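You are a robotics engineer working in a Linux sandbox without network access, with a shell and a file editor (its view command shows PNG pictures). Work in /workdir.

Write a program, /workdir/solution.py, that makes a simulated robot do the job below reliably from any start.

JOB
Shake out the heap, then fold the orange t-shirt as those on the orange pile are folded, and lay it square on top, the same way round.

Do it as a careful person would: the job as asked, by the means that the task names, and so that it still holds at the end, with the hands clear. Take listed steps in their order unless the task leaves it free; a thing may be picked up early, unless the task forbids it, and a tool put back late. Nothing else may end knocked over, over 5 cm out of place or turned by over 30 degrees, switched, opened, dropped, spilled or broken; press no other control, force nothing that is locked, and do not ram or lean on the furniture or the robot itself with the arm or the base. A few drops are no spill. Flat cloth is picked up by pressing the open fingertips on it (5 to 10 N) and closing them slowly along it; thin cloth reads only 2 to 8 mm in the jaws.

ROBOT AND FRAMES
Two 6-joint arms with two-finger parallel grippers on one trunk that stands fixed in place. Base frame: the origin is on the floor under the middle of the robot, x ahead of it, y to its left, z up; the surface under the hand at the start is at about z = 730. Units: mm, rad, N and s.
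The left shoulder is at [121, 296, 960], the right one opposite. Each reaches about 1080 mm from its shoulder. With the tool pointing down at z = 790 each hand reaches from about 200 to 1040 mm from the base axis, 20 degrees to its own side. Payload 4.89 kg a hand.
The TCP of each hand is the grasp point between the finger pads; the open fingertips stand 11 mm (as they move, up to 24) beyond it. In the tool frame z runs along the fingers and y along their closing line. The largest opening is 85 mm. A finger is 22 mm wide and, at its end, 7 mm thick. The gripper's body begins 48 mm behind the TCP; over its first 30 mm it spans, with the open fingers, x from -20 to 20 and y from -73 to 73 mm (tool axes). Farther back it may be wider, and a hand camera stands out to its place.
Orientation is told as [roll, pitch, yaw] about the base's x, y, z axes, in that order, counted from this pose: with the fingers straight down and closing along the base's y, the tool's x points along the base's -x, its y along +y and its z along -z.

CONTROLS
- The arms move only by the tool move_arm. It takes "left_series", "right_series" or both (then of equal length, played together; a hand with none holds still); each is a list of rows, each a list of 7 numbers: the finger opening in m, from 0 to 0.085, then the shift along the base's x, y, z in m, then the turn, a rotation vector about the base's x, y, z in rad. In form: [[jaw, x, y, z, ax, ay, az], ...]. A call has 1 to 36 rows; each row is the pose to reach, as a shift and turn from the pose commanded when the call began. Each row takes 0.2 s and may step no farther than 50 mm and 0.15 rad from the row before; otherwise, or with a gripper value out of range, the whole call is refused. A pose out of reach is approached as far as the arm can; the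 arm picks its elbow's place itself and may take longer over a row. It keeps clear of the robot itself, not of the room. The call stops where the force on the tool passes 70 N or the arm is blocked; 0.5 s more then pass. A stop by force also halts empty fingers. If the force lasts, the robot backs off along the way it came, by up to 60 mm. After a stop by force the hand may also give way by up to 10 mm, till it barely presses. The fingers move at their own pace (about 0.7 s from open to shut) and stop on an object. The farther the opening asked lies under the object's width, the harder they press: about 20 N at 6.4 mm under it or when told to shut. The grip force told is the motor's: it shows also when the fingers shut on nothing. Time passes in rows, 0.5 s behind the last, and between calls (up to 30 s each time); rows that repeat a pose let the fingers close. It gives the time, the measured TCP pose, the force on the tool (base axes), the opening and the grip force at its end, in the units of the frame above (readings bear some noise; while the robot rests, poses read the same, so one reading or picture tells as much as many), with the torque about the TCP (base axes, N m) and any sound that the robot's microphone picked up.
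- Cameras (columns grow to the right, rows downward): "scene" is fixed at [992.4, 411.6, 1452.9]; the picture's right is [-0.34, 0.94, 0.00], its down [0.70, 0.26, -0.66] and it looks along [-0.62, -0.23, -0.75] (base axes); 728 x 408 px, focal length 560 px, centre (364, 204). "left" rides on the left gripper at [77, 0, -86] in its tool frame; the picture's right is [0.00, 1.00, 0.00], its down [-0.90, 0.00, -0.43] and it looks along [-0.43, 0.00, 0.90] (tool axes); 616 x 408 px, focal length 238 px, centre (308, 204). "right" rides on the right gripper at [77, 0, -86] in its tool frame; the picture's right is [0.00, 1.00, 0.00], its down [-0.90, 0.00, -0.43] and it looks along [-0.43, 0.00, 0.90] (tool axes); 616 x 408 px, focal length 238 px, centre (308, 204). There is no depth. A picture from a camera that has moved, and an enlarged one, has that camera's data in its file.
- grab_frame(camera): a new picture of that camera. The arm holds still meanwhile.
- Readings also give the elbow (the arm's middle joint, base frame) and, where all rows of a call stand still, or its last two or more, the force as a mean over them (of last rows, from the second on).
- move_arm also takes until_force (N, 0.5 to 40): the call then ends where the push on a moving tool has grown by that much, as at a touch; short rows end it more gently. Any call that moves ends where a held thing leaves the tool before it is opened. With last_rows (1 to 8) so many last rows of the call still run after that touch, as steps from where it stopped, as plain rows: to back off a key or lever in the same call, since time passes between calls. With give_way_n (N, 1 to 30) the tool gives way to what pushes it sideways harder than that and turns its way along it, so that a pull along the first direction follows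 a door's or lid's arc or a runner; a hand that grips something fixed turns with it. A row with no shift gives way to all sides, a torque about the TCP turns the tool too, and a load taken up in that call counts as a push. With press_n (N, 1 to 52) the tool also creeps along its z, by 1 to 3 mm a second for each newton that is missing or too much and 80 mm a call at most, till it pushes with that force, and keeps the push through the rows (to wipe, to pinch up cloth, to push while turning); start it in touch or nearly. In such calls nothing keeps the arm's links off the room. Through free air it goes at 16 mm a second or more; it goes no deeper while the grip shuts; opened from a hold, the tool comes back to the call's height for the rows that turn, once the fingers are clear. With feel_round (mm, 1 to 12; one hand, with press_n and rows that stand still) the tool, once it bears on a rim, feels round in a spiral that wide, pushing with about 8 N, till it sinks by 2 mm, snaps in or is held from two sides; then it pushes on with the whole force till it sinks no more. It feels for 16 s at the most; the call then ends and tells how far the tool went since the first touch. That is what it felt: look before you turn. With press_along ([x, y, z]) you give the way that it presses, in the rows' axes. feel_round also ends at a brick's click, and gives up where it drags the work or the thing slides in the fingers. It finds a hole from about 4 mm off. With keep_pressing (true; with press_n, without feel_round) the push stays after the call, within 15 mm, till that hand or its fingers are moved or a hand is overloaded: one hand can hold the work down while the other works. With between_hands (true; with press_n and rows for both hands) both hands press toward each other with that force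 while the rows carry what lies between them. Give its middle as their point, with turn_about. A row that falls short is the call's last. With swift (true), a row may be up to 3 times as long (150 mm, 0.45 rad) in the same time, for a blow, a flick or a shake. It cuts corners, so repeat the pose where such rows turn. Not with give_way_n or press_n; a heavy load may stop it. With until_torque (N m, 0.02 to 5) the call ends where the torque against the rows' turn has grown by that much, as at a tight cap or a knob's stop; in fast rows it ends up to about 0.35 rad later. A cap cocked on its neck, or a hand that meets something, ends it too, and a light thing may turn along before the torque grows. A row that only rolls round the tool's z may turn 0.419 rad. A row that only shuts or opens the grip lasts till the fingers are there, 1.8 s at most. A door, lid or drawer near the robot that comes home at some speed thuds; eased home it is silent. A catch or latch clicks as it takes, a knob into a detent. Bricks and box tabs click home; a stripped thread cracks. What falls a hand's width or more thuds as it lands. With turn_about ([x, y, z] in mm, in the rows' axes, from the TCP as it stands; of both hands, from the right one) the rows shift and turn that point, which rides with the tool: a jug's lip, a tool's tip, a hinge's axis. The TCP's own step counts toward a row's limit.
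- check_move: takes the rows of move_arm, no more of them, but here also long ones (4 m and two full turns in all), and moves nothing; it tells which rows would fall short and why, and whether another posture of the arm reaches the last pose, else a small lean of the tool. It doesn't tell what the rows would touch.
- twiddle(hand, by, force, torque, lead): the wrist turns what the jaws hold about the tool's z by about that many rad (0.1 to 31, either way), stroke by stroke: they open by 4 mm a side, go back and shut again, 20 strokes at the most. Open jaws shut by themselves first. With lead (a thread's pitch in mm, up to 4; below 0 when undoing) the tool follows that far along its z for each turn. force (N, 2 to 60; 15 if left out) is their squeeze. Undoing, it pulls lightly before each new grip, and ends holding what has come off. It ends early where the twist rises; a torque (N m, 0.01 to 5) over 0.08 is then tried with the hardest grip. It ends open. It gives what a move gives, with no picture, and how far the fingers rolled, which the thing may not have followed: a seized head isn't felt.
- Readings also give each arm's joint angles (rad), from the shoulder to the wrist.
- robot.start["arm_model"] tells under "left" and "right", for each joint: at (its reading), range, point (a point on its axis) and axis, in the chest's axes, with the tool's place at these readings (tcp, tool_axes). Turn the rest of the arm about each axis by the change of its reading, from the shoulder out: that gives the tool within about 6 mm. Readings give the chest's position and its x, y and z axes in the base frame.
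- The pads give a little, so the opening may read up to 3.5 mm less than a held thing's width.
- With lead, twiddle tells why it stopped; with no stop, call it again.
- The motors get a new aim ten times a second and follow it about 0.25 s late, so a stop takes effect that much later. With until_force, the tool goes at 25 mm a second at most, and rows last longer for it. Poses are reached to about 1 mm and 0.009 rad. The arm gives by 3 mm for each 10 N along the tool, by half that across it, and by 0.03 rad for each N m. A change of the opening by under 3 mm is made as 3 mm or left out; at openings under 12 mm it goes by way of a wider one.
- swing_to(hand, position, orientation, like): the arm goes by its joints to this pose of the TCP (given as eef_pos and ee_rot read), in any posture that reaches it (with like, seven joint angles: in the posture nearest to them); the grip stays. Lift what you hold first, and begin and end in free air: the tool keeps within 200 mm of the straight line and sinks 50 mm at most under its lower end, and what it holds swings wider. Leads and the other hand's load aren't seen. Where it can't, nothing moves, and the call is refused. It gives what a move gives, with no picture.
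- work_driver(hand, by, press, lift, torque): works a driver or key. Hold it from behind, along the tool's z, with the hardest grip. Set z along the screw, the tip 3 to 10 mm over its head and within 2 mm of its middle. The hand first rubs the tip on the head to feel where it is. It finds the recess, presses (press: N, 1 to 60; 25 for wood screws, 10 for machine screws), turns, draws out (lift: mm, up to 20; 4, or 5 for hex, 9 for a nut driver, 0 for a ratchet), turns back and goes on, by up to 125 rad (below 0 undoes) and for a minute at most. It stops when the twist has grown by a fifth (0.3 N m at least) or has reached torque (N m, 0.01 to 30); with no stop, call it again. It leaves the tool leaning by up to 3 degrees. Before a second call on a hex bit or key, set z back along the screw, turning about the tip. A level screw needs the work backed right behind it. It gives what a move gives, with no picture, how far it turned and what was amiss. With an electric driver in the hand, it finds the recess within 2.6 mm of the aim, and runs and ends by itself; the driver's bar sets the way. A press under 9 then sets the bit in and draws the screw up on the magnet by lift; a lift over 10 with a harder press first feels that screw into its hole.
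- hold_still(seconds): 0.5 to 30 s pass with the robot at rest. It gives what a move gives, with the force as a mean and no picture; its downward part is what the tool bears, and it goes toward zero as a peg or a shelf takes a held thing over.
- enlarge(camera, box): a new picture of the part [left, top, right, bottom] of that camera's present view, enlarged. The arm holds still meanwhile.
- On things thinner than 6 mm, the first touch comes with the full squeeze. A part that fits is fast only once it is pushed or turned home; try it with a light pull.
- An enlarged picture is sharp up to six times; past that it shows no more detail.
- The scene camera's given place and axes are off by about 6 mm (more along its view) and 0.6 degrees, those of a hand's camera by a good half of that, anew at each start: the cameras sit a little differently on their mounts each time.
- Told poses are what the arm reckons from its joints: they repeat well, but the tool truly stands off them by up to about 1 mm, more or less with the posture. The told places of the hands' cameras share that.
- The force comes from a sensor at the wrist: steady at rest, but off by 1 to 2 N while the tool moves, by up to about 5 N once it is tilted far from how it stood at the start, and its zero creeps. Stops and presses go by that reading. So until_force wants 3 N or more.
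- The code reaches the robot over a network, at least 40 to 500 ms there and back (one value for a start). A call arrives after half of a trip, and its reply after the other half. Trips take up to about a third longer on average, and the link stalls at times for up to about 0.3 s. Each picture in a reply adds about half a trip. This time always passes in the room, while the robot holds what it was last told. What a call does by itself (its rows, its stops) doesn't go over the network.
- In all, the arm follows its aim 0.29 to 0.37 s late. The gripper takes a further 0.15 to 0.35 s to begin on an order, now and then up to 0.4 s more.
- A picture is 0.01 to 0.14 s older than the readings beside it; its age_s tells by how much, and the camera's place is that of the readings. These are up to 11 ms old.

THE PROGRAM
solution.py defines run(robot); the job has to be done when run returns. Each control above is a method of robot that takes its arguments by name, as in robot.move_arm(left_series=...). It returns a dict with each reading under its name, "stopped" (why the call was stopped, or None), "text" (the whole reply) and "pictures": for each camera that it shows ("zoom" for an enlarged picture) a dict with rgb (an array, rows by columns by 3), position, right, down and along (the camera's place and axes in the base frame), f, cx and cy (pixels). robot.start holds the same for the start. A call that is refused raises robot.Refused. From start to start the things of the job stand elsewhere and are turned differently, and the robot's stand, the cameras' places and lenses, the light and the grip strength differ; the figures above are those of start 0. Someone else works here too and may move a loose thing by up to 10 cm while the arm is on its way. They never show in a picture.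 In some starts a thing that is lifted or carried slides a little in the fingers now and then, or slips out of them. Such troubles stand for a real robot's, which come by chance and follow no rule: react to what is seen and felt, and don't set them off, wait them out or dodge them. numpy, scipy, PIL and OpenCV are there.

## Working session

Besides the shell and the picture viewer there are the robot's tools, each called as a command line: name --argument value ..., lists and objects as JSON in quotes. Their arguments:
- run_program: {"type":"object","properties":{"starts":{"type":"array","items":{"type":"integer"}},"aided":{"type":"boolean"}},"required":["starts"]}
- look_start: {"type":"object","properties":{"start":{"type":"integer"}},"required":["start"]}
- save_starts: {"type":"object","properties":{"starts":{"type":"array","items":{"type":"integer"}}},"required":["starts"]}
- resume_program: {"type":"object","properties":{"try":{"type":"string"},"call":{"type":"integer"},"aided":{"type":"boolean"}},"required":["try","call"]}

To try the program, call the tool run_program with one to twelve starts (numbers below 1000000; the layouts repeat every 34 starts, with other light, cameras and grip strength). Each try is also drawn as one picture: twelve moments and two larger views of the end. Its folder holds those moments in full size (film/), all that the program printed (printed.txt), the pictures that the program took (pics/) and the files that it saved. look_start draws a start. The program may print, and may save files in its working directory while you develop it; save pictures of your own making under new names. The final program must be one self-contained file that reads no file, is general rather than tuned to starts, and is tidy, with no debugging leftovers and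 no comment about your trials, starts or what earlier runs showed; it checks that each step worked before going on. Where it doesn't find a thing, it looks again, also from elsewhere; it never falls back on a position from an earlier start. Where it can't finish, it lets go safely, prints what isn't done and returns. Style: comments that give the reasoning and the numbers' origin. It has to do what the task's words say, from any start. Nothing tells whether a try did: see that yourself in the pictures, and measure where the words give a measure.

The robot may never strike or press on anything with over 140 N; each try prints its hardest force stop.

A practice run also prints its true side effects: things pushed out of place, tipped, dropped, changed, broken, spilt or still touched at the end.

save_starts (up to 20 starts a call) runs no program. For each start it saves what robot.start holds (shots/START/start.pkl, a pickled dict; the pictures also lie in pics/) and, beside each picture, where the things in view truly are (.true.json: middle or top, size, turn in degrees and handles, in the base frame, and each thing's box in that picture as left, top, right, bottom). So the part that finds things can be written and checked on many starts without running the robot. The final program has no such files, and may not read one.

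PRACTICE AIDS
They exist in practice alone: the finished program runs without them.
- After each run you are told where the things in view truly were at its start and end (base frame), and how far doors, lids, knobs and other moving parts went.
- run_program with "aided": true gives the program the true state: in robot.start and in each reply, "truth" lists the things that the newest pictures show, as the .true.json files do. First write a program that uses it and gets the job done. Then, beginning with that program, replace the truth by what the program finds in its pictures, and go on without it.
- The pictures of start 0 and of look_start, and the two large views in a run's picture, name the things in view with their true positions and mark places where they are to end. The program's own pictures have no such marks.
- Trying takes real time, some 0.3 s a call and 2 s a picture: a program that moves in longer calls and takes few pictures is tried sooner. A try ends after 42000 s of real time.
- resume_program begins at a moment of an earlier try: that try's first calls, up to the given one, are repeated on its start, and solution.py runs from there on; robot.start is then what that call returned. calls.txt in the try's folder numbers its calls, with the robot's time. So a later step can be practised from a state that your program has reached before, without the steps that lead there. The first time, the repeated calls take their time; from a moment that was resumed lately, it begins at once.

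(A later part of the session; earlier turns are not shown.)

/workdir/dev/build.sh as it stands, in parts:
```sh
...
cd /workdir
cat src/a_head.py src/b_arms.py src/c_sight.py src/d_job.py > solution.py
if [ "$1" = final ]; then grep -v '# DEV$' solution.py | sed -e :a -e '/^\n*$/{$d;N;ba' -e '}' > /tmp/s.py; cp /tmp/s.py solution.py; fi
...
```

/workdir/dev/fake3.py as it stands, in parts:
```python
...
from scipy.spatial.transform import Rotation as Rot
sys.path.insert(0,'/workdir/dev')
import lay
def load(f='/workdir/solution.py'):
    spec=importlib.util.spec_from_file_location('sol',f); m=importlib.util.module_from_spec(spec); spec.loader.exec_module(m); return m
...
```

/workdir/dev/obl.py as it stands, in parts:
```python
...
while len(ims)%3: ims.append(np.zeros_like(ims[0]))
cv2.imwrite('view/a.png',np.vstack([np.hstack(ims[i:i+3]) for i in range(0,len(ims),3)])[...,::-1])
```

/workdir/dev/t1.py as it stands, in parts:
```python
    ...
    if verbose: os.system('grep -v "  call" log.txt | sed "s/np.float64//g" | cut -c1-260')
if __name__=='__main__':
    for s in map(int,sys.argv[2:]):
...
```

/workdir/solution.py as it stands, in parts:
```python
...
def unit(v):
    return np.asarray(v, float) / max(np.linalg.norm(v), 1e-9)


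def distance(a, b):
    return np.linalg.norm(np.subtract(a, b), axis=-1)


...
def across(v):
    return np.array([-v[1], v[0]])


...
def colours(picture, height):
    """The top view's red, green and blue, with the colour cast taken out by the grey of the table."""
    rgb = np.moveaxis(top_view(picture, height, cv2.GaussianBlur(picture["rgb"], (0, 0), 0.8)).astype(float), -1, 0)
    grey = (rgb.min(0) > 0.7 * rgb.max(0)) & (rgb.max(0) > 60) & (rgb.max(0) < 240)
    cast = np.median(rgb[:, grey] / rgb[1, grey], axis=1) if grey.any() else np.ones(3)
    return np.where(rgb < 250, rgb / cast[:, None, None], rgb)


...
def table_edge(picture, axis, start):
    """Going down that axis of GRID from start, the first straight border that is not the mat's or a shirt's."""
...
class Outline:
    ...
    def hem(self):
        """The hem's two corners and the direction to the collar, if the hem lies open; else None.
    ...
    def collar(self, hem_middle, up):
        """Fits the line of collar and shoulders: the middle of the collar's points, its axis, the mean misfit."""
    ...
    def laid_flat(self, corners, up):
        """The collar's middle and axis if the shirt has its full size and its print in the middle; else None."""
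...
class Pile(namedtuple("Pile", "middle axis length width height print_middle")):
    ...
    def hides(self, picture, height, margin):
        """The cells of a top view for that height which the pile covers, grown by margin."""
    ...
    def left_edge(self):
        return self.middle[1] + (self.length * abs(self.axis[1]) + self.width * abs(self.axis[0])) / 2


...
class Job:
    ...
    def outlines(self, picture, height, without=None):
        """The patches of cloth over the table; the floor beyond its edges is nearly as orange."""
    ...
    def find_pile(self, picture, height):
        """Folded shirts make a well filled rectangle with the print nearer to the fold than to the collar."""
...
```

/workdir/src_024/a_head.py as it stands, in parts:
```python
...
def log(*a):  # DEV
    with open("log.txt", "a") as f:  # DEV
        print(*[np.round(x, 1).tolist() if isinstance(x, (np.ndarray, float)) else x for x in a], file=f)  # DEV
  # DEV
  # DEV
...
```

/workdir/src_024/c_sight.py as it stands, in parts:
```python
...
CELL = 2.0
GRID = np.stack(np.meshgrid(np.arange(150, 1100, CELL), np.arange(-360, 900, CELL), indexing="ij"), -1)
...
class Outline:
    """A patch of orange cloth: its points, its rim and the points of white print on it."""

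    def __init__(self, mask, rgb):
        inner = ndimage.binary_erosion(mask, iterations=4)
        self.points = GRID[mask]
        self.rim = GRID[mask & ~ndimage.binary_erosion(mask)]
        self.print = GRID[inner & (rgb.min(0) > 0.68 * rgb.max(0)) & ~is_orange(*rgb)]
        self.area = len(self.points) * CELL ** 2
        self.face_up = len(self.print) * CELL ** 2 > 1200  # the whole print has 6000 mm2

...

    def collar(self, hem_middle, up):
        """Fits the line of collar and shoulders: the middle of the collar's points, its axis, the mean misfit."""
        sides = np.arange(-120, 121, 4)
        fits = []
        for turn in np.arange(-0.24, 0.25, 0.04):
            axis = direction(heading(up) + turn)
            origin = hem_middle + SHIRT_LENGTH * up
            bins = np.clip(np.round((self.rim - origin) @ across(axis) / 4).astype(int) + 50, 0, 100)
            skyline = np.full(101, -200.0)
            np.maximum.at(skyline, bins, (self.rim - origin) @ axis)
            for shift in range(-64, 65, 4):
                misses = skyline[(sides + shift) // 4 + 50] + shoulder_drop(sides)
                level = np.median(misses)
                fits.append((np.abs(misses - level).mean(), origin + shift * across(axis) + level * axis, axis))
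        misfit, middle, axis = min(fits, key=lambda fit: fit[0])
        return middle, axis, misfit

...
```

```bash
cd /workdir; ls runs/024_start368 runs/024_start368/pics runs/024_start368/film; cat runs/024_start368/pics/*zoom.json | head -c 900; stat -c '%y %n' runs/024_start*/printed.txt
```

```text
runs/024_start368:
calls.txt
film
film.png
pics
printed.txt
solution.py

runs/024_start368/film:
00_0s.png
01_13s.png
02_33s.png
03_50s.png
04_62s.png
05_79s.png
06_95s.png
07_115s.png
08_134s.png
09_151s.png
10_183s.png
11_198s.png

runs/024_start368/pics:
000_left.json
000_left.png
000_right.json
000_right.png
000_scene.json
000_scene.png
002_zoom.json
002_zoom.png
005_zoom.json
005_zoom.png
007_zoom.json
007_zoom.png
009_zoom.json
009_zoom.png
016_zoom.json
016_zoom.png
024_zoom.json
024_zoom.png
037_zoom.json
037_zoom.png
049_zoom.json
049_zoom.png
059_zoom.json
059_zoom.png
069_zoom.json
069_zoom.png
077_zoom.json
077_zoom.png
085_zoom.json
085_zoom.png
087_zoom.json
087_zoom.png
102_zoom.json
102_zoom.png
{"position": [461.6, 380.9, 1369.6], "right": [1.0, 0.0017, -0.0018], "down": [0.0017, -1.0, 0.0044], "along": [-0.0018, -0.0044, -1.0], "f": 352.0, "cx": 308.0, "cy": 301.6, "age_s": 0.025}{"position": [460.5, 380.9, 1370.5], "right": [-1.0, 0.0007, -0.0002], "down": [0.0007, 1.0, 0.0031], "along": [0.0002, 0.0031, -1.0], "f": 352.0, "cx": 308.0, "cy": 301.6, "age_s": 0.044}{"position": [600.4, 260.6, 1370.6], "right": [-1.0, -0.0007, -0.0018], "down": [-0.0007, 1.0, 0.0063], "along": [0.0018, 0.0063, -1.0], "f": 352.0, "cx": 308.0, "cy": 301.6, "age_s": 0.05}{"position": [593.7, 73.4, 1270.5], "right": [-1.0, 0.0022, 0.0003], "down": [0.0022, 1.0, 0.004], "along": [-0.0003, 0.004, -1.0], "f": 611.0, "cx": 308.0, "cy": 205.3, "age_s": 0.028}{"position": [543.7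, 585.4, 1370.5], "right": [-1.0, -0.0016, 0.0011], "down": [-0.0016, 1.0, 0.0086], "along": [-0.0012, 0.0086, -1.0], "f": 352.0,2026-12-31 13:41:47.259260235 +0000 runs/024_start341/printed.txt
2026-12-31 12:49:20.871401535 +0000 runs/024_start344/printed.txt
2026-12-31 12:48:40.879403331 +0000 runs/024_start346/printed.txt
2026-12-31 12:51:41.647395213 +0000 runs/024_start348/printed.txt
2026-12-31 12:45:15.027412576 +0000 runs/024_start351/printed.txt
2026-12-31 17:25:04.214658592 +0000 runs/024_start352/printed.txt
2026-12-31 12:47:14.815407196 +0000 runs/024_start357/printed.txt
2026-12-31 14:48:18.763080981 +0000 runs/024_start359/printed.txt
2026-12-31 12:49:01.859402389 +0000 runs/024_start361/printed.txt
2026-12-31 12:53:37.319390019 +0000 runs/024_start365/printed.txt
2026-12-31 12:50:35.655398177 +0000 runs/024_start368/printed.txt
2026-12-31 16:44:20.110768354 +0000 runs/024_start373/printed.txt
```

```bash
cd /workdir && cat > dev/fin3.py <<'E'
"""Stripped runs: each check picture of the stack with the pile's earlier outline drawn on it, and the measures."""
import sys,glob,json,cv2,numpy as np,math,importlib.util
from PIL import Image
def load(f):
    spec=importlib.util.spec_from_file_location('sol',f); m=importlib.util.module_from_spec(spec); spec.loader.exec_module(m); return m
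def pics(d):
    out=[]
    for f in sorted(glob.glob(d+'/pics/*_zoom.png'),key=lambda f:int(f.split('/')[-1].split('_')[0])):
        c={k:(np.array(v) if isinstance(v,list) else v) for k,v in json.load(open(f[:-3]+'json')).items()}
        c['rgb']=np.array(Image.open(f).convert('RGB')); c['n']=int(f.split('/')[-1].split('_')[0]); out.append(c)
    return out
def job(m,P):
    j=m.Job.__new__(m.Job); p=P[2]
    j.near=m.table_edge(p,0,(600,160)); j.right=m.table_edge(p,1,(600,260)) or -360
    return j
if __name__=='__main__':
  only_last=sys.argv[1]=='last'; tiles=[]
  for d in sys.argv[2:]:
    m=load(d+'/solution.py'); P=pics(d); j=job(m,P)
    for i,p in enumerate(P):
        if i>5 and p['f']>500 and P[i-1]['f']<500 and P[i-2]['f']>500 and (not only_last or i==len(P)-1):
            pile=j.find_pile(P[i-2],41)
            if pile is None: continue
            s=j.outlines(p,53)[0]; fr=np.array([pile.axis,m.across(pile.axis)]); rim=(s.rim-pile.middle)@fr.T
            oh=np.array([rim.max(0),-rim.min(0)])-np.array([pile.length,pile.width])/2
            sh=fr@(s.print.mean(0)-pile.print_middle) if len(s.print) else np.zeros(2)
            sd=rim[abs(rim[:,0])<pile.length/2-30,1]; b=max(x.max()-np.median(x) for x in (sd[sd>0],-sd[sd<0]))
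            print(d[5:],p['n'],'pile %.0fx%.0f'%(pile.length,pile.width),'overhang far,left,near,right',oh.ravel().round(1).tolist(),'shift',sh.round(1).tolist(),'bulge %.1f'%b)
            im=p['rgb'].copy()
            C=np.array([[*(pile.middle+a*(pile.length/2+4)*pile.axis+c*(pile.width/2+4)*m.across(pile.axis)),730+53] for a,c in ((1,1),(1,-1),(-1,-1),(-1,1))])-p['position']
            uv=np.c_[p['cx']+p['f']*(C@p['right'])/(C@p['along']),p['cy']+p['f']*(C@p['down'])/(C@p['along'])]
            cv2.polylines(im,[uv.round().astype(np.int32)],True,(0,255,255),1)
            im=im[:,104:512].copy(); cv2.putText(im,d[9:]+' %d'%p['n'],(5,20),0,0.7,(255,255,0),2); tiles.append(im)
  while len(tiles)%4: tiles.append(np.zeros_like(tiles[0]))
  cv2.imwrite('view/a.png',np.vstack([np.hstack(tiles[k:k+4]) for k in range(0,len(tiles),4)])[...,::-1])
E
python3 dev/fin3.py all runs/024_start*
```

```text
024_start341 188 pile 222x184 overhang far,left,near,right [-0.5, -3.0, -3.3, 9.0] shift [20.6, -7.6] bulge 9.0
024_start344 103 pile 221x181 overhang far,left,near,right [1.6, -3.2, 3.8, 6.4] shift [9.9, -0.7] bulge 5.6
024_start346 103 pile 224x181 overhang far,left,near,right [4.5, 0.9, 5.8, 5.4] shift [9.9, 4.9] bulge 5.9
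024_start348 103 pile 219x180 overhang far,left,near,right [-3.2, -3.0, 3.9, -3.5] shift [8.2, 2.7] bulge 2.5
024_start351 103 pile 223x182 overhang far,left,near,right [10.4, -1.3, -4.2, 6.2] shift [16.9, 1.8] bulge 8.1
024_start352 104 pile 221x181 overhang far,left,near,right [-2.1, 1.1, 4.4, 6.7] shift [10.1, 9.4] bulge 11.2
024_start357 104 pile 223x184 overhang far,left,near,right [-3.6, 4.5, 5.1, -3.4] shift [5.5, 8.7] bulge 7.3
024_start359 104 pile 221x180 overhang far,left,near,right [7.6, 13.0, 8.0, -3.4] shift [22.7, 6.8] bulge 17.8
024_start359 187 pile 221x180 overhang far,left,near,right [-3.6, 8.0, 16.4, -3.4] shift [13.8, -0.7] bulge 12.3
024_start359 265 pile 221x180 overhang far,left,near,right [6.6, 4.0, 5.8, -3.6] shift [14.3, 14.5] bulge 5.8
024_start361 102 pile 220x181 overhang far,left,near,right [-3.0, 0.4, 3.6, -1.9] shift [10.9, 9.4] bulge 3.9
024_start365 111 pile 220x181 overhang far,left,near,right [-2.9, -3.4, 20.3, -2.9] shift [-8.2, -5.8] bulge 2.4
024_start368 102 pile 226x183 overhang far,left,near,right [18.1, -2.9, -4.5, 5.4] shift [25.5, 0.7] bulge 5.6
024_start373 104 pile 223x182 overhang far,left,near,right [12.2, 18.9, -2.2, 23.6] shift [23.8, -1.6] bulge 13.4
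024_start373 402 pile 223x182 overhang far,left,near,right [-3.1, 8.1, 0.3, 2.1] shift [9.1, 11.6] bulge 6.9
```

View /workdir/view/a.png

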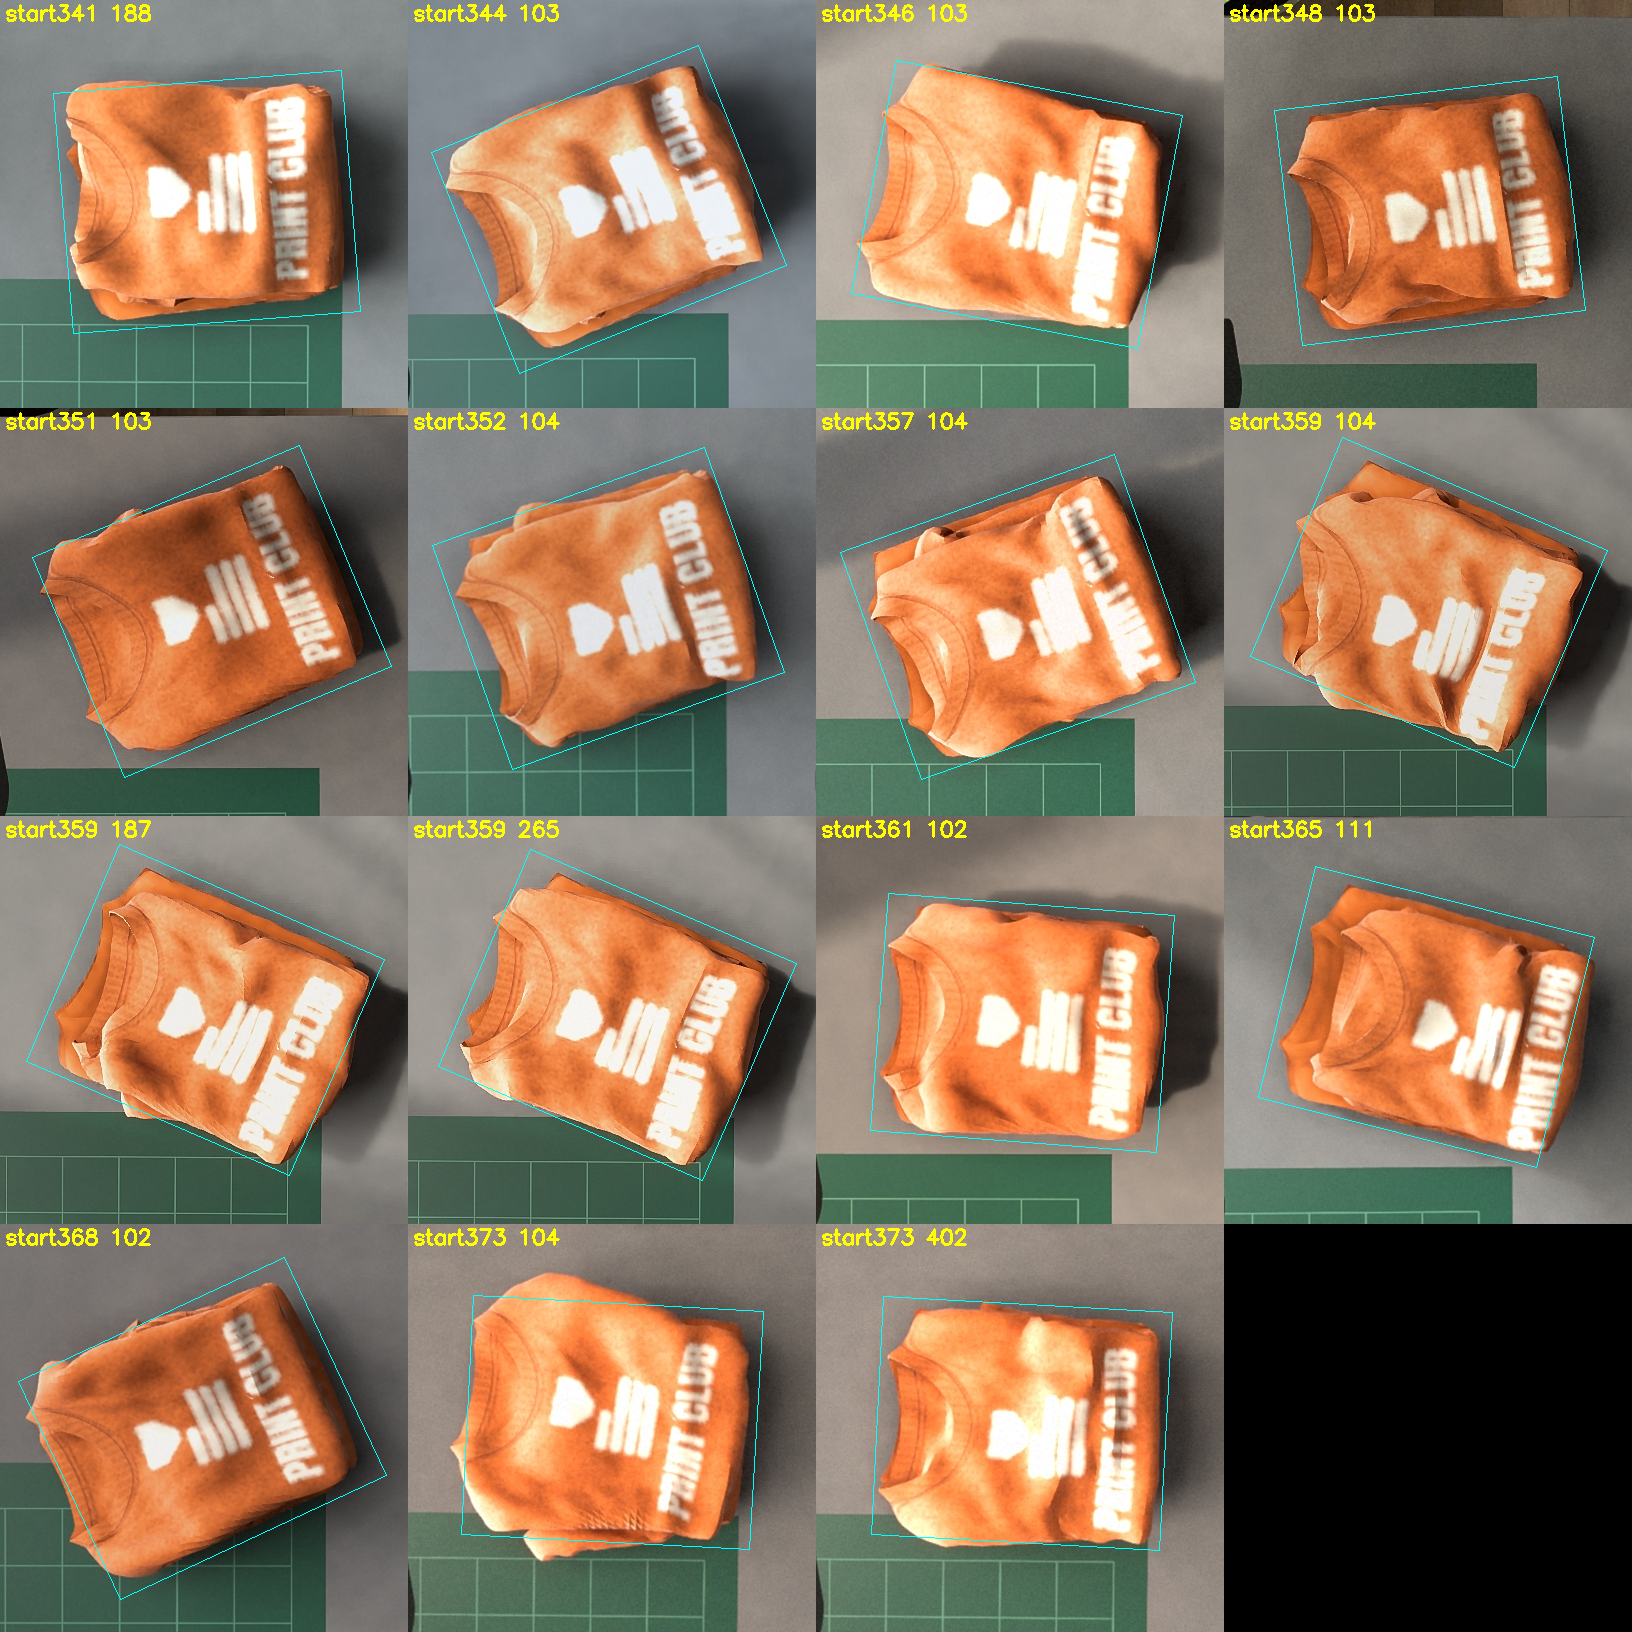

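```bash
cd /workdir && cat > dev/all3.py <<'E'
"""Stripped runs: the lane looks with what the program made of them."""
import sys; sys.path.insert(0,'/workdir/dev')
from fin3 import *
d=sys.argv[1]; lo,hi=int(sys.argv[2]),int(sys.argv[3]); cols=int(sys.argv[4]); k=float(sys.argv[5])
m=load(sys.argv[6] if len(sys.argv)>6 else d+'/solution.py'); P=pics(d); j=job(m,P); pile=j.find_pile(P[3],41); tiles=[]
for p in P[4:]:
    if p['f']>500 or not lo<=p['n']<=hi: continue
    f=j.outlines(p,5,pile.hides(p,5,6))
    im=np.moveaxis(m.colours(p,5),0,-1).clip(0,255).astype(np.uint8)
    txt='%d'%p['n']; t2=''
    if f:
        s=f[0]; h=s.hem(); txt+=' A%.2f P%d'%(s.area/145000,len(s.print)*4)
        if h:
            mid=np.mean(h[0],0); c,ax,mis=s.collar(mid,h[1]); off=abs((s.print.mean(0)-mid)@m.across(m.unit(c-mid))) if s.face_up else 0
            t2='L%.0f W%.0f m%.1f o%.0f %s'%(m.distance(c,mid),m.distance(*h[0]),mis,off,'FLAT' if s.laid_flat(*h) else '')
    print(txt,t2)
    y0=int((pile.left_edge()-80+360)/2); im=im[15:385,y0:y0+320][::-1,::-1]
    im=cv2.resize(np.ascontiguousarray(im),None,fx=k,fy=k,interpolation=cv2.INTER_AREA)
    cv2.putText(im,txt,(3,13),0,0.45,(255,255,0),1); cv2.putText(im,t2,(3,27),0,0.45,(255,255,0),1); tiles.append(im)
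while len(tiles)%cols: tiles.append(np.zeros_like(tiles[0]))
cv2.imwrite('view/a.png',np.vstack([np.hstack(tiles[k:k+cols]) for k in range(0,len(tiles),cols)])[...,::-1])
E
python3 dev/all3.py runs/024_start352 0 999 9 0.66 | paste -sd'|' | cut -c1-3000
```

```text
16 A0.18 P8 |24 A0.44 P0 |38 A0.60 P0 |50 A0.75 P264 L326 W316 m6.5 o0 |60 A0.96 P5408 L432 W308 m1.2 o2 FLAT|71 A0.75 P0 |78 A0.48 P0 |88 A0.25 P0 |112 A0.29 P1040 L228 W246 m8.1 o0 |119 A0.57 P0 L338 W262 m47.7 o0 |130 A0.75 P0 |140 A0.73 P0 L322 W302 m6.9 o0 |148 A0.95 P5976 L429 W292 m1.7 o5 FLAT|156 A0.75 P0 L403 W307 m17.0 o0 |160 A0.75 P0 L403 W307 m16.9 o0 |167 A0.40 P0 |174 A0.43 P0 |184 A0.60 P0 |194 A0.67 P44 L396 W275 m5.7 o0 |202 A0.70 P2172 L396 W282 m8.8 o38 |208 A0.51 P980 |215 A0.41 P0 |225 A0.58 P0 L279 W302 m8.3 o0 |233 A0.74 P0 L400 W310 m7.8 o0 |239 A0.51 P132 |246 A0.43 P0 |256 A0.60 P0 L279 W308 m10.9 o0 |263 A0.71 P0 L388 W314 m19.1 o0 |270 A0.47 P12 |276 A0.40 P0 |286 A0.52 P0 |296 A0.62 P0 L367 W299 m13.8 o0 |303 A0.69 P712 L380 W300 m19.3 o0 |310 A0.49 P2392 |317 A0.45 P0 |324 A0.45 P0 |330 A0.43 P1956 |337 A0.44 P1400 |346 A0.55 P8 L279 W305 m15.0 o0 |354 A0.69 P1076 L383 W316 m25.5 o0 |360 A0.43 P0 |366 A0.44 P632 |376 A0.43 P0 |385 A0.70 P0 L380 W309 m4.1 o0 |393 A0.71 P0 L376 W312 m5.0 o0 |399 A0.44 P0 |406 A0.43 P1532 |415 A0.55 P4088 |425 A0.79 P0 L332 W283 m6.8 o0 |432 A0.91 P0 L428 W276 m2.5 o0 |441 A0.99 P0 L423 W310 m2.8 o0 FLAT|449 A0.96 P0 L428 W306 m2.9 o0 FLAT|456 A0.93 P5632 L416 W280 m1.0 o11 |465 A0.76 P0 L333 W322 m6.5 o0 
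```

View /workdir/view/a.png

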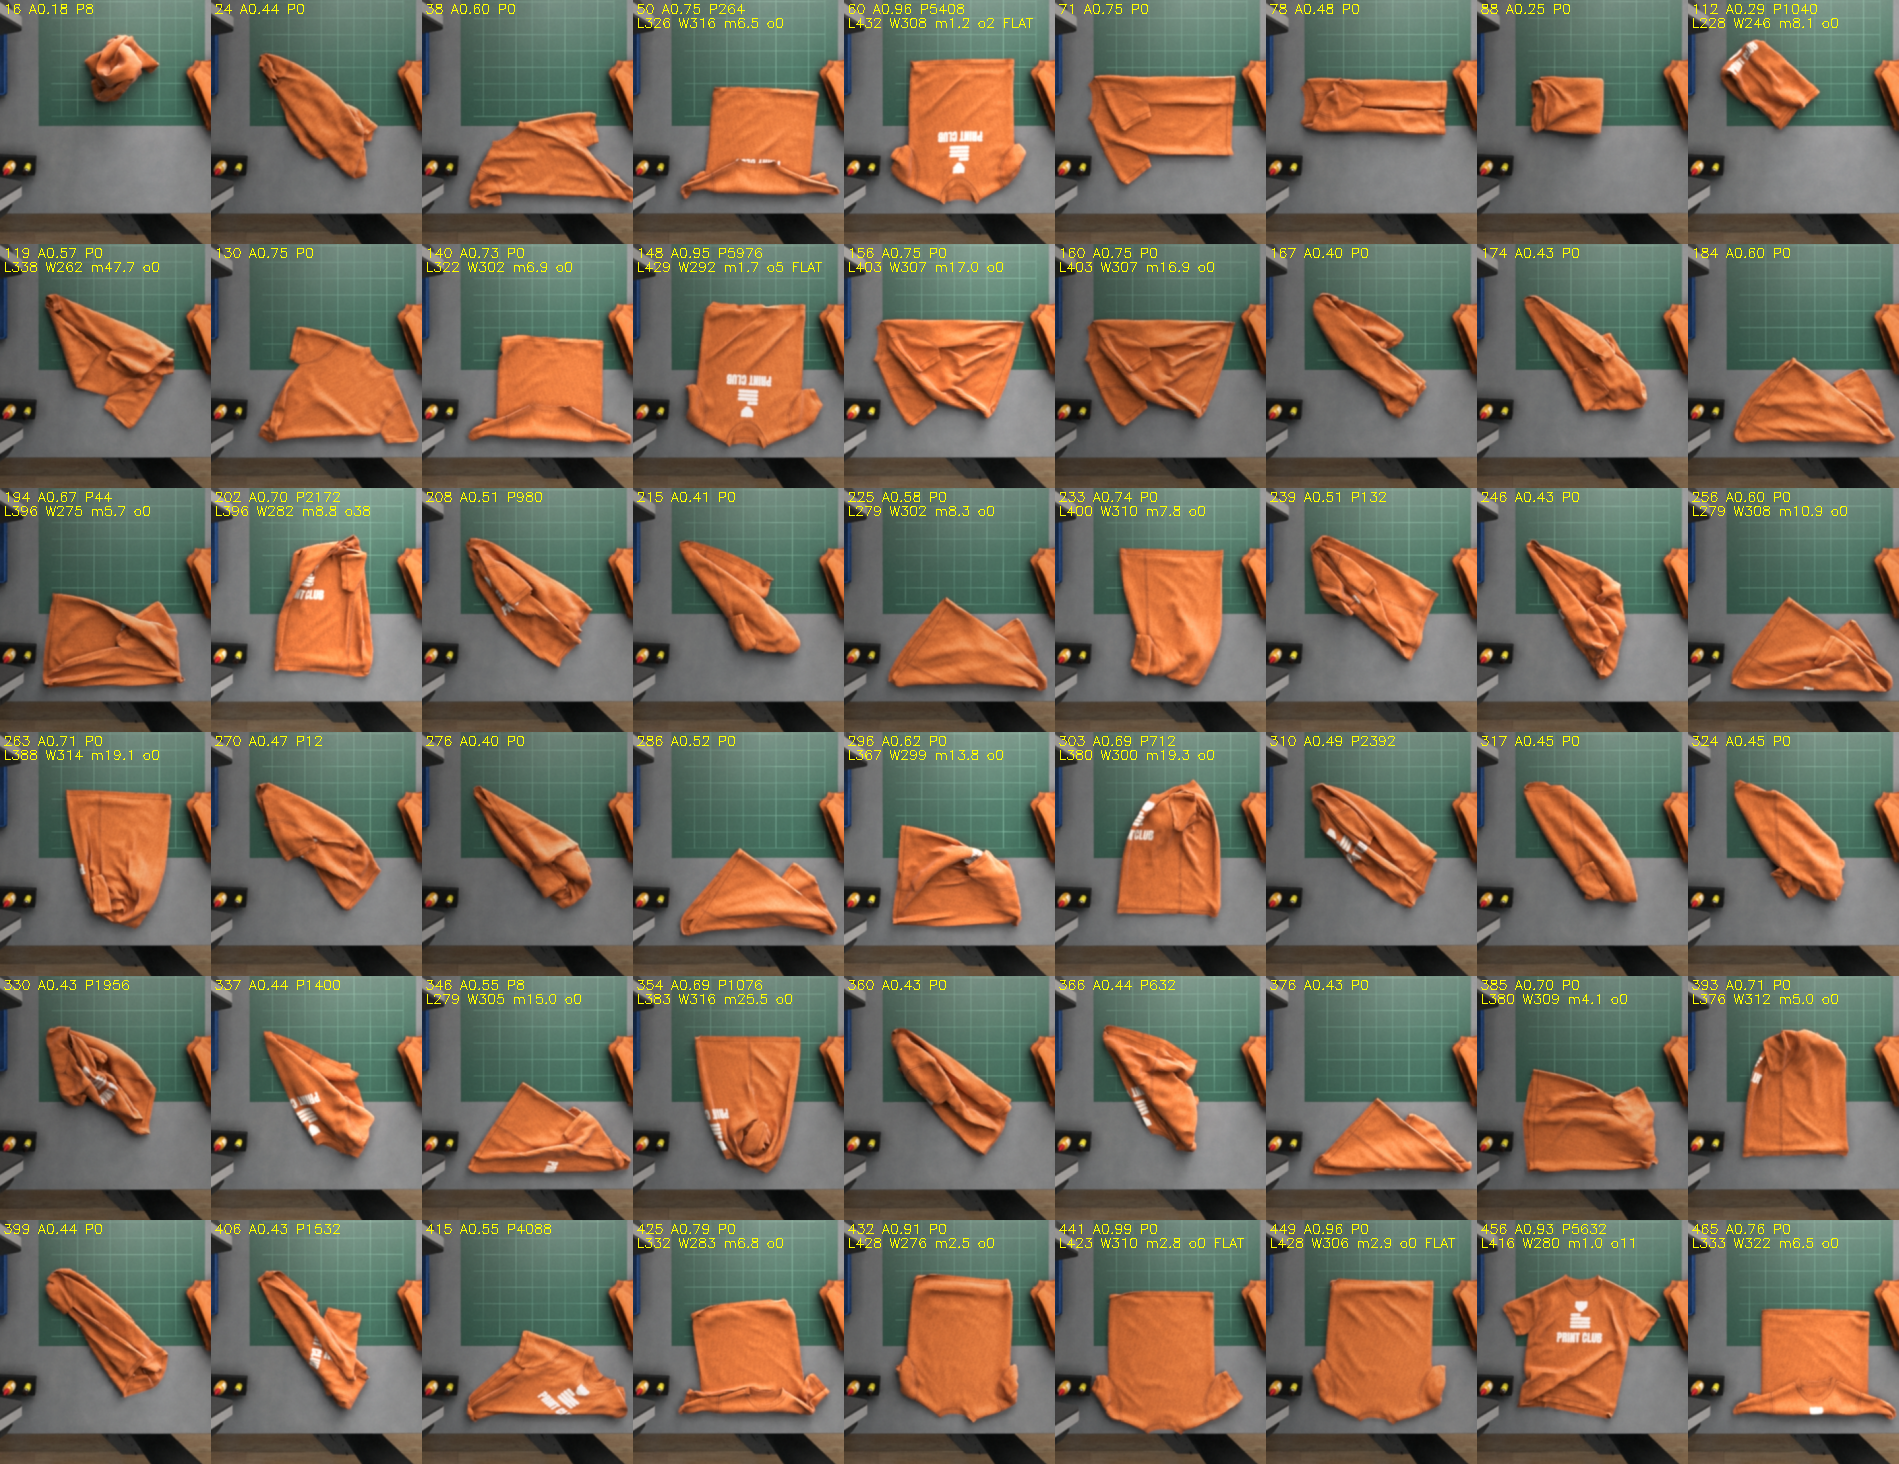

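```bash
cd /workdir && python3 dev/all3.py runs/024_start373 0 999 9 0.66 > /dev/null; cp view/a.png view/b.png; cat runs/024_start373/printed.txt
```

```text
Starting over: the shirt does not lie square on the pile
While shaking out: the fingers shut on nothing
While shaking out: the fingers shut on nothing
Starting over: the shirt could not be laid flat
Done: the shirt lies folded on the pile.
```

View /workdir/view/b.png

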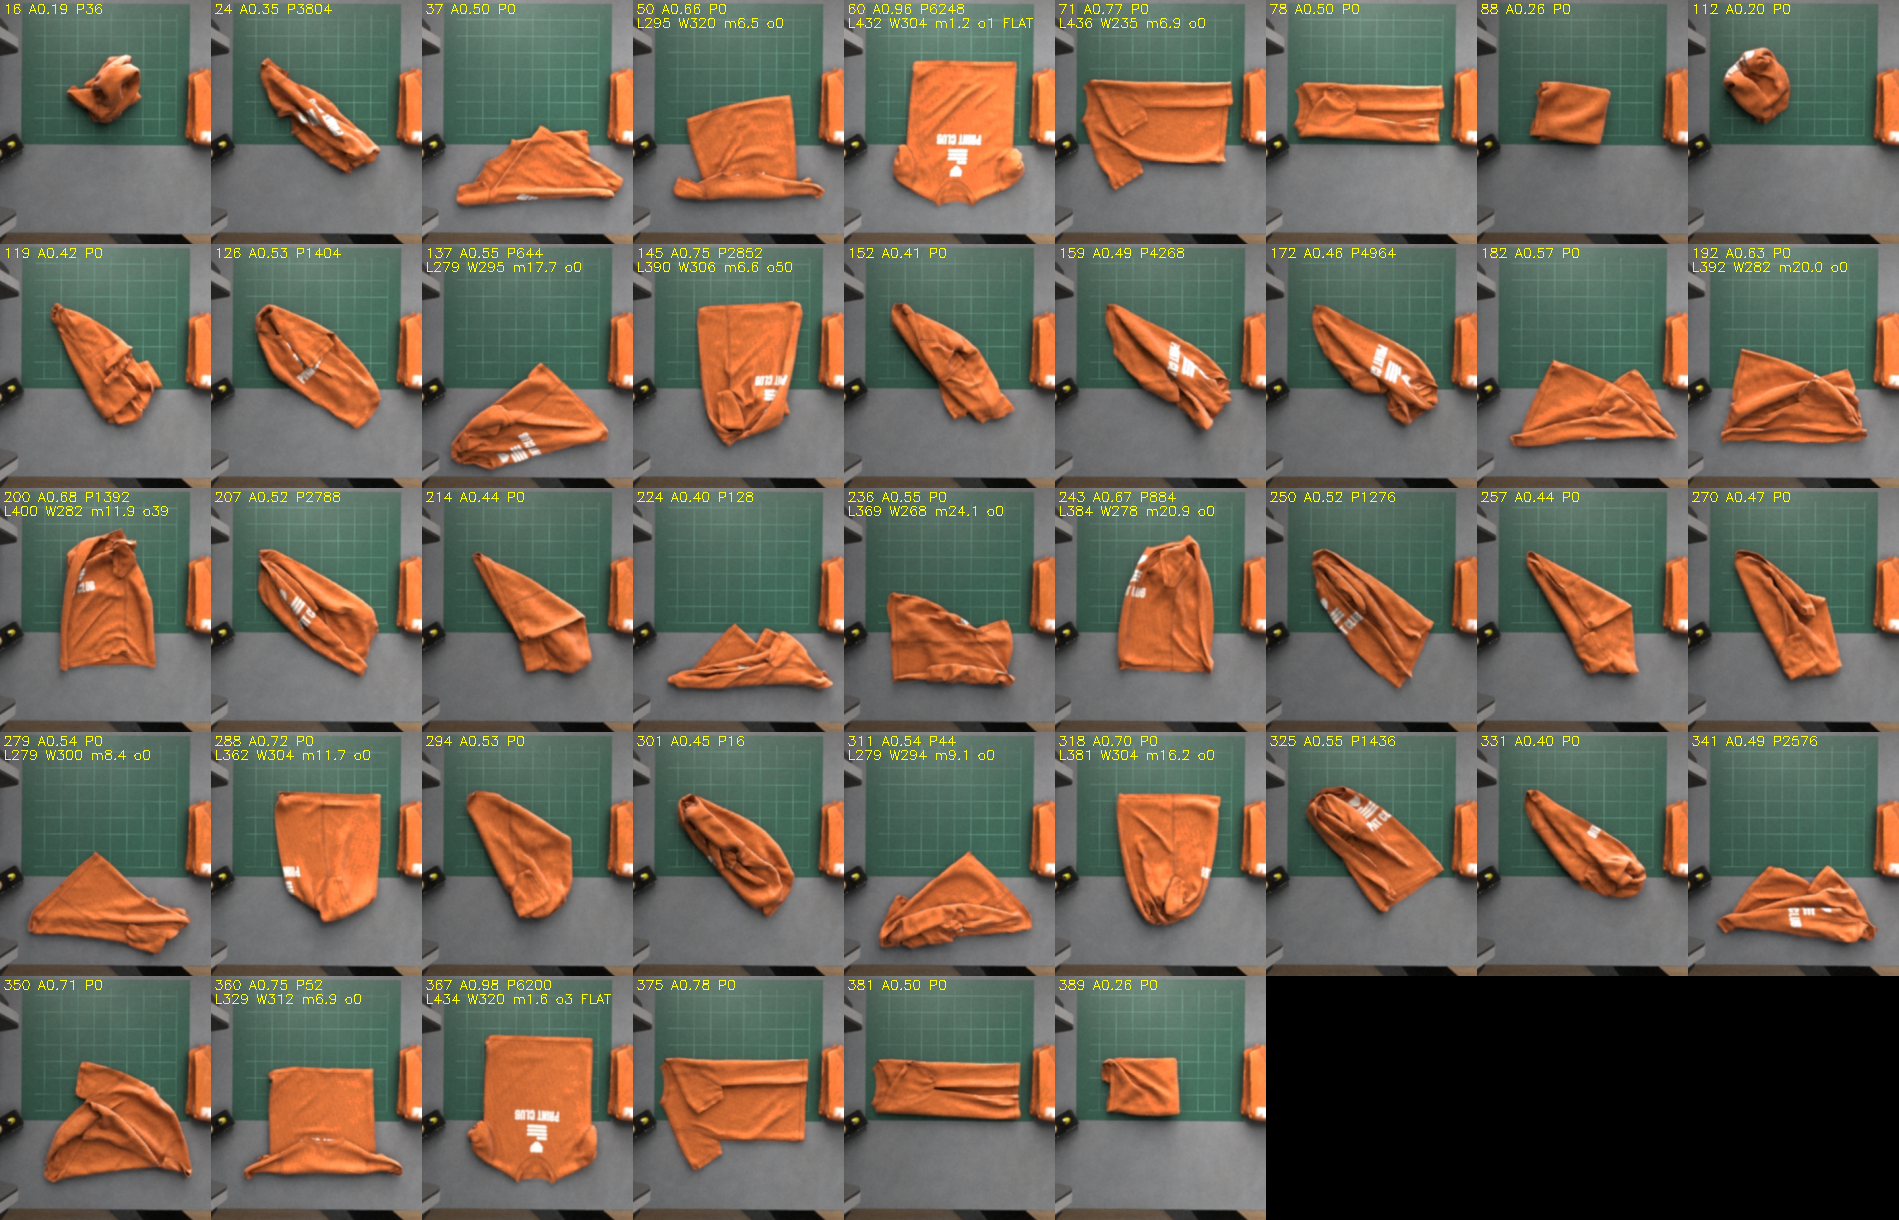

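```bash
cd /workdir && cat > dev/roll.py <<'E'
import sys,pickle; sys.path.insert(0,'/workdir/dev')
from fin3 import *
m=load('solution.py')
def cases():
    for d,ns in (('runs/024_start352',(202,233,263,303,354,393)),('runs/024_start373',(145,200,243,288,318))):
        P=pics(d); j=job(m,P); pile=j.find_pile(P[3],41)
        for p in P:
            if p['n'] in ns: yield d[-3:]+' %d'%p['n'],j,pile,p
    for d in ('runs/020_start219','runs/020_start211','runs/022_start239','runs/022_start266'):
        P=[pickle.load(open(f,'rb')) for f in sorted(glob.glob(d+'/p[0-9]*.pkl'),key=lambda f:int(f.split('/p')[-1][:-4]))]
        for p in P:
            for k in ('position','right','down','along'): p[k]=np.array(p[k])
        j=job(m,P); pile=j.find_pile(P[3],41)
        for n,p in enumerate(P[4:],5):
            if p['f']>500: continue
            f=j.outlines(p,5,pile.hides(p,5,6)); h=f and f[0].hem()
            if h and abs(h[1][0])>0.9 and 0.6<f[0].area/145000<0.89 and np.ptp(f[0].rim[:,1])<380: yield d[-3:]+' p%d'%n,j,pile,p
if __name__=='__main__':
  tiles=[]
  for name,j,pile,p in cases():
    s=j.outlines(p,5,pile.hides(p,5,6))[0]; c,up=s.hem(); mid=np.mean(c,0)
    a,b=np.meshgrid(np.arange(450,-20,-1.3),np.arange(200,-200,-1.3),indexing='ij')
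    G=mid+a[...,None]*up+b[...,None]*m.across(up)
    rays=np.dstack([G,np.full(a.shape,735.)])-p['position']; sc=p['f']/(rays@p['along'])
    im=cv2.remap(p['rgb'],(p['cx']-.5+sc*(rays@p['right'])).astype(np.float32),(p['cy']-.5+sc*(rays@p['down'])).astype(np.float32),cv2.INTER_CUBIC)
    def px(q): return (int((200-(q-mid)@m.across(up))/1.3),int((450-(q-mid)@up)/1.3))
    cv2.circle(im,px(mid+320*up),4,(0,255,255),-1)
    if hasattr(s,'sleeve'): cv2.circle(im,px(s.sleeve(mid,up)),6,(0,0,255),2)
    cv2.putText(im,name,(3,15),0,0.5,(255,255,0),1); tiles.append(im)
  print(len(tiles)); tiles=tiles[:24]
  while len(tiles)%6: tiles.append(np.zeros_like(tiles[0]))
  cv2.imwrite('view/a.png',np.vstack([np.hstack(tiles[k:k+6]) for k in range(0,len(tiles),6)])[...,::-1])
E
python3 dev/roll.py
```

```text
35
```

View /workdir/view/a.png

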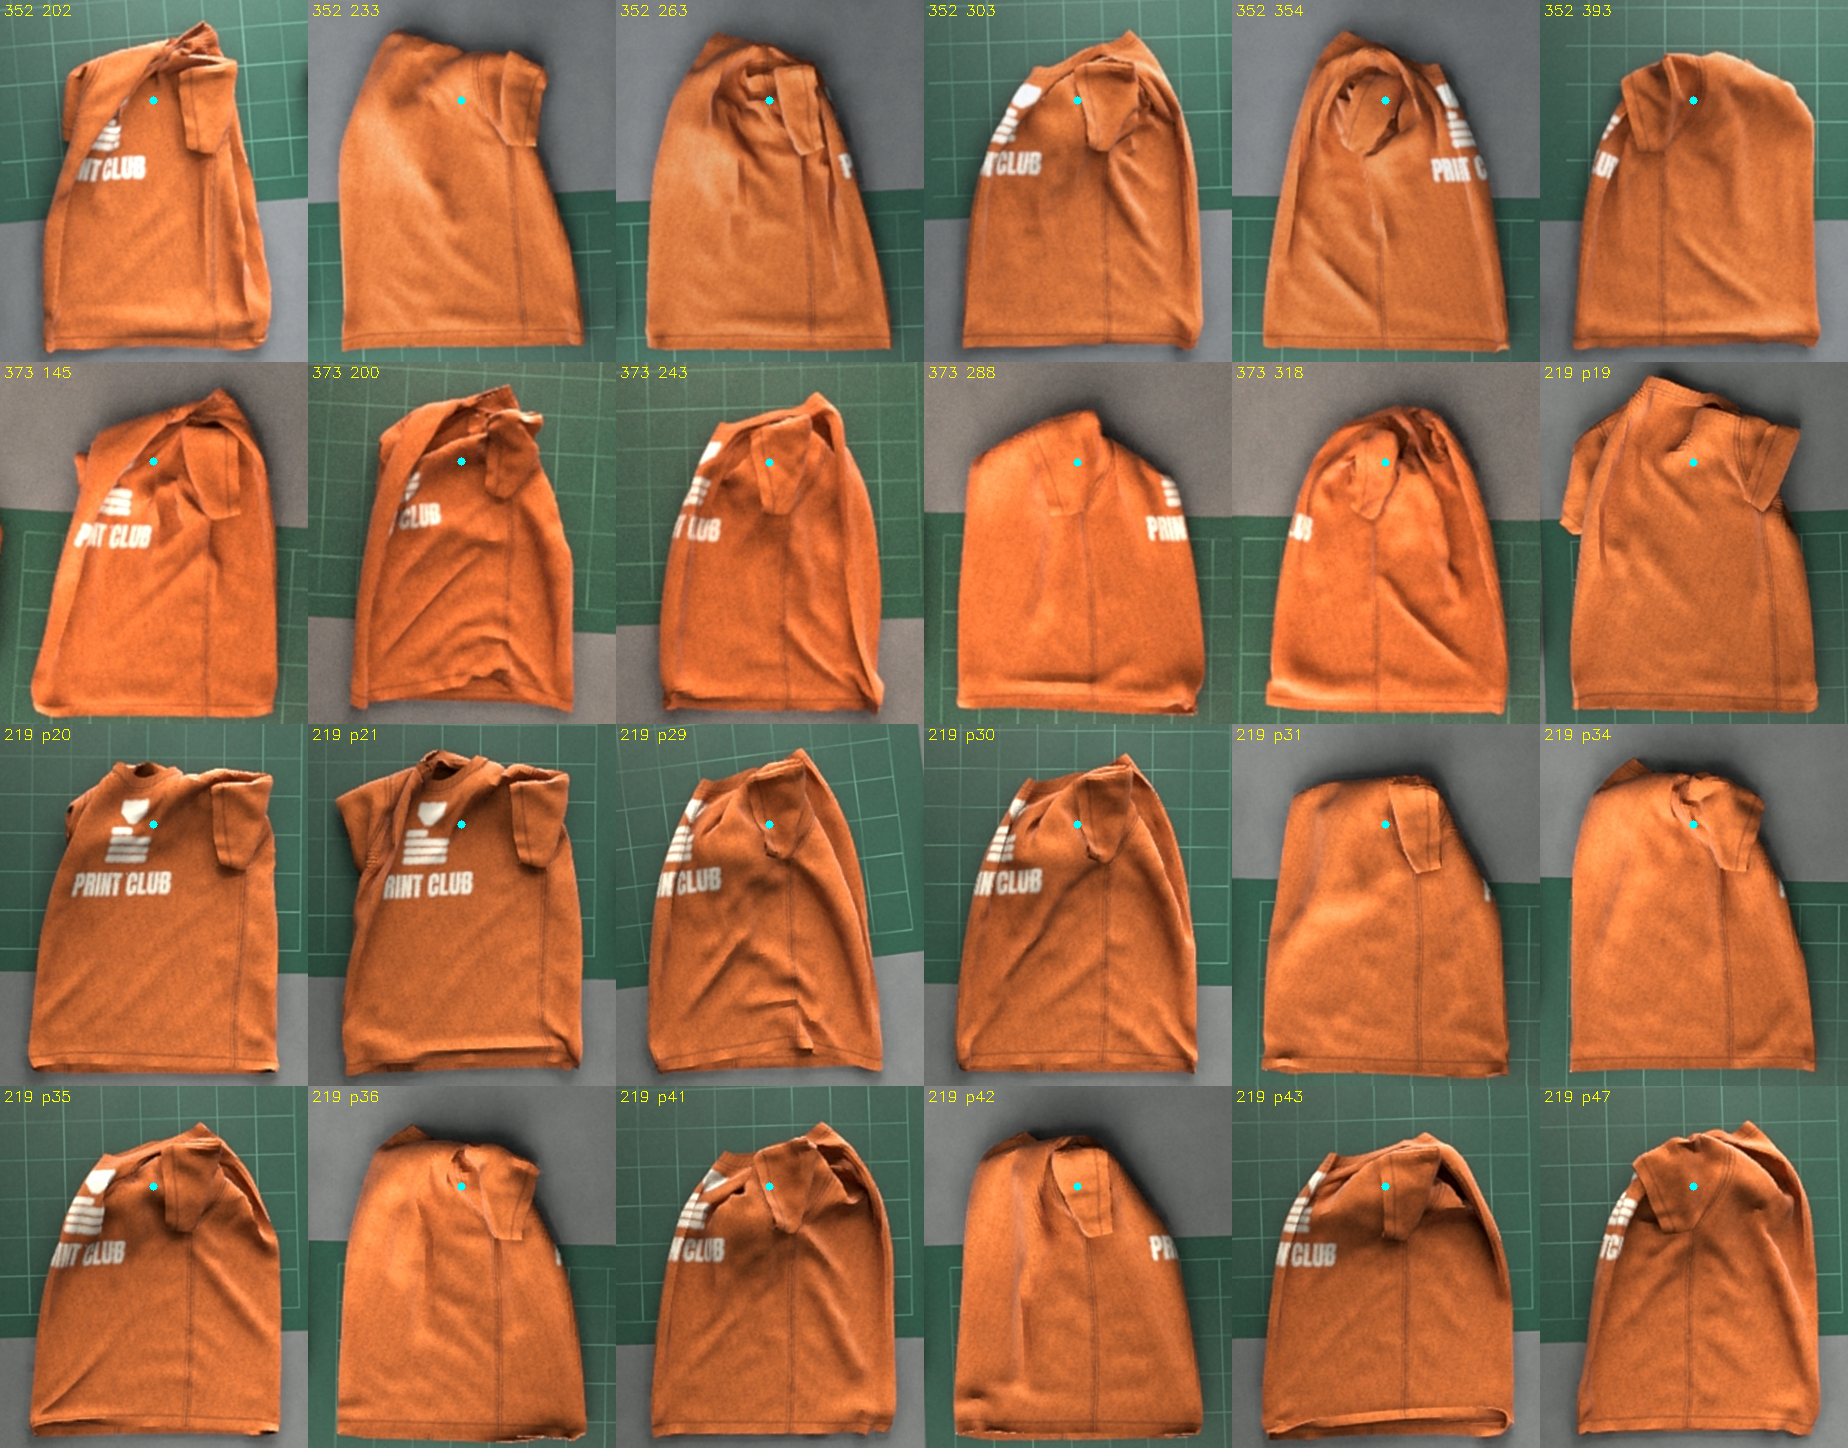

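```bash
cd /workdir && python3 - <<'E'
p='src/c_sight.py'; s=open(p).read()
def rep(a,b):
    global s
    assert s.count(a)==1,(s.count(a),a)
    s=s.replace(a,b)
rep("""        self.area = len(self.points) * CELL ** 2
""","""        self.shade = np.where(inner, np.log(rgb[1] + 10), 0)
        self.area = len(self.points) * CELL ** 2
""")
rep('''"""A patch of orange cloth: its points, its rim and the points of white print on it."""''','''"""A patch of orange cloth: its points, its rim, the points of white print on it and its shading."""''')
rep("""    def collar(self, hem_middle, up):
""","""    def sleeve_on_top(self, hem_middle, up):
        \"\"\"Where a sleeve lies on the body, at the end of a side seam that shows as a thin dark line; or None.\"\"\"
        feet, slants, depths = np.meshgrid(np.arange(-130, 131, 1.5), np.arange(-0.2, 0.21, 0.01),
                                           np.arange(30, 230, 4), indexing="ij")
        lines = hem_middle + depths[..., None] * up + (feet + slants * depths)[..., None] * across(up)
        left, seam, right = (ndimage.map_coordinates(
            self.shade, np.moveaxis(lines + side * across(up) - GRID[0, 0], -1, 0) / CELL, order=1) for side in (7, 0, -7))
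        darkness = np.median(np.minimum(left, right) - seam, -1)
        best = np.unravel_index(darkness.argmax(), darkness.shape)
        self.dark = darkness.max()  # DEV
        # The sleeve spans 255 to 370 mm from the hem.
        return lines[best][-1] + 90 * up if darkness.max() > 0.03 else None

    def collar(self, hem_middle, up):
""")
open(p,'w').write(s)
s=open('dev/roll.py').read()
s=s.replace("    if hasattr(s,'sleeve'): cv2.circle(im,px(s.sleeve(mid,up)),6,(0,0,255),2)\n","    q=s.sleeve_on_top(mid,up); name+=' %.3f'%s.dark\n    if q is not None: cv2.circle(im,px(q),6,(0,0,255),2)\n").replace("    cv2.circle(im,px(mid+320*up),4,(0,255,255),-1)\n","").replace("tiles=tiles[:24]","tiles=[cv2.resize(t,None,fx=0.68,fy=0.68,interpolation=cv2.INTER_AREA) for t in tiles]").replace("%6","%9").replace("k+6","k+9").replace("len(tiles),6)","len(tiles),9)").replace("0,0.5,(255,255,0),1)","0,0.7,(255,255,0),2)").replace("(3,15)","(3,20)")
open('dev/roll.py','w').write(s)
E
bash dev/build.sh && time python3 dev/roll.py
```

```text
1140 solution.py
35
real	0m41.585s
user	0m41.630s
sys	0m0.723s
```

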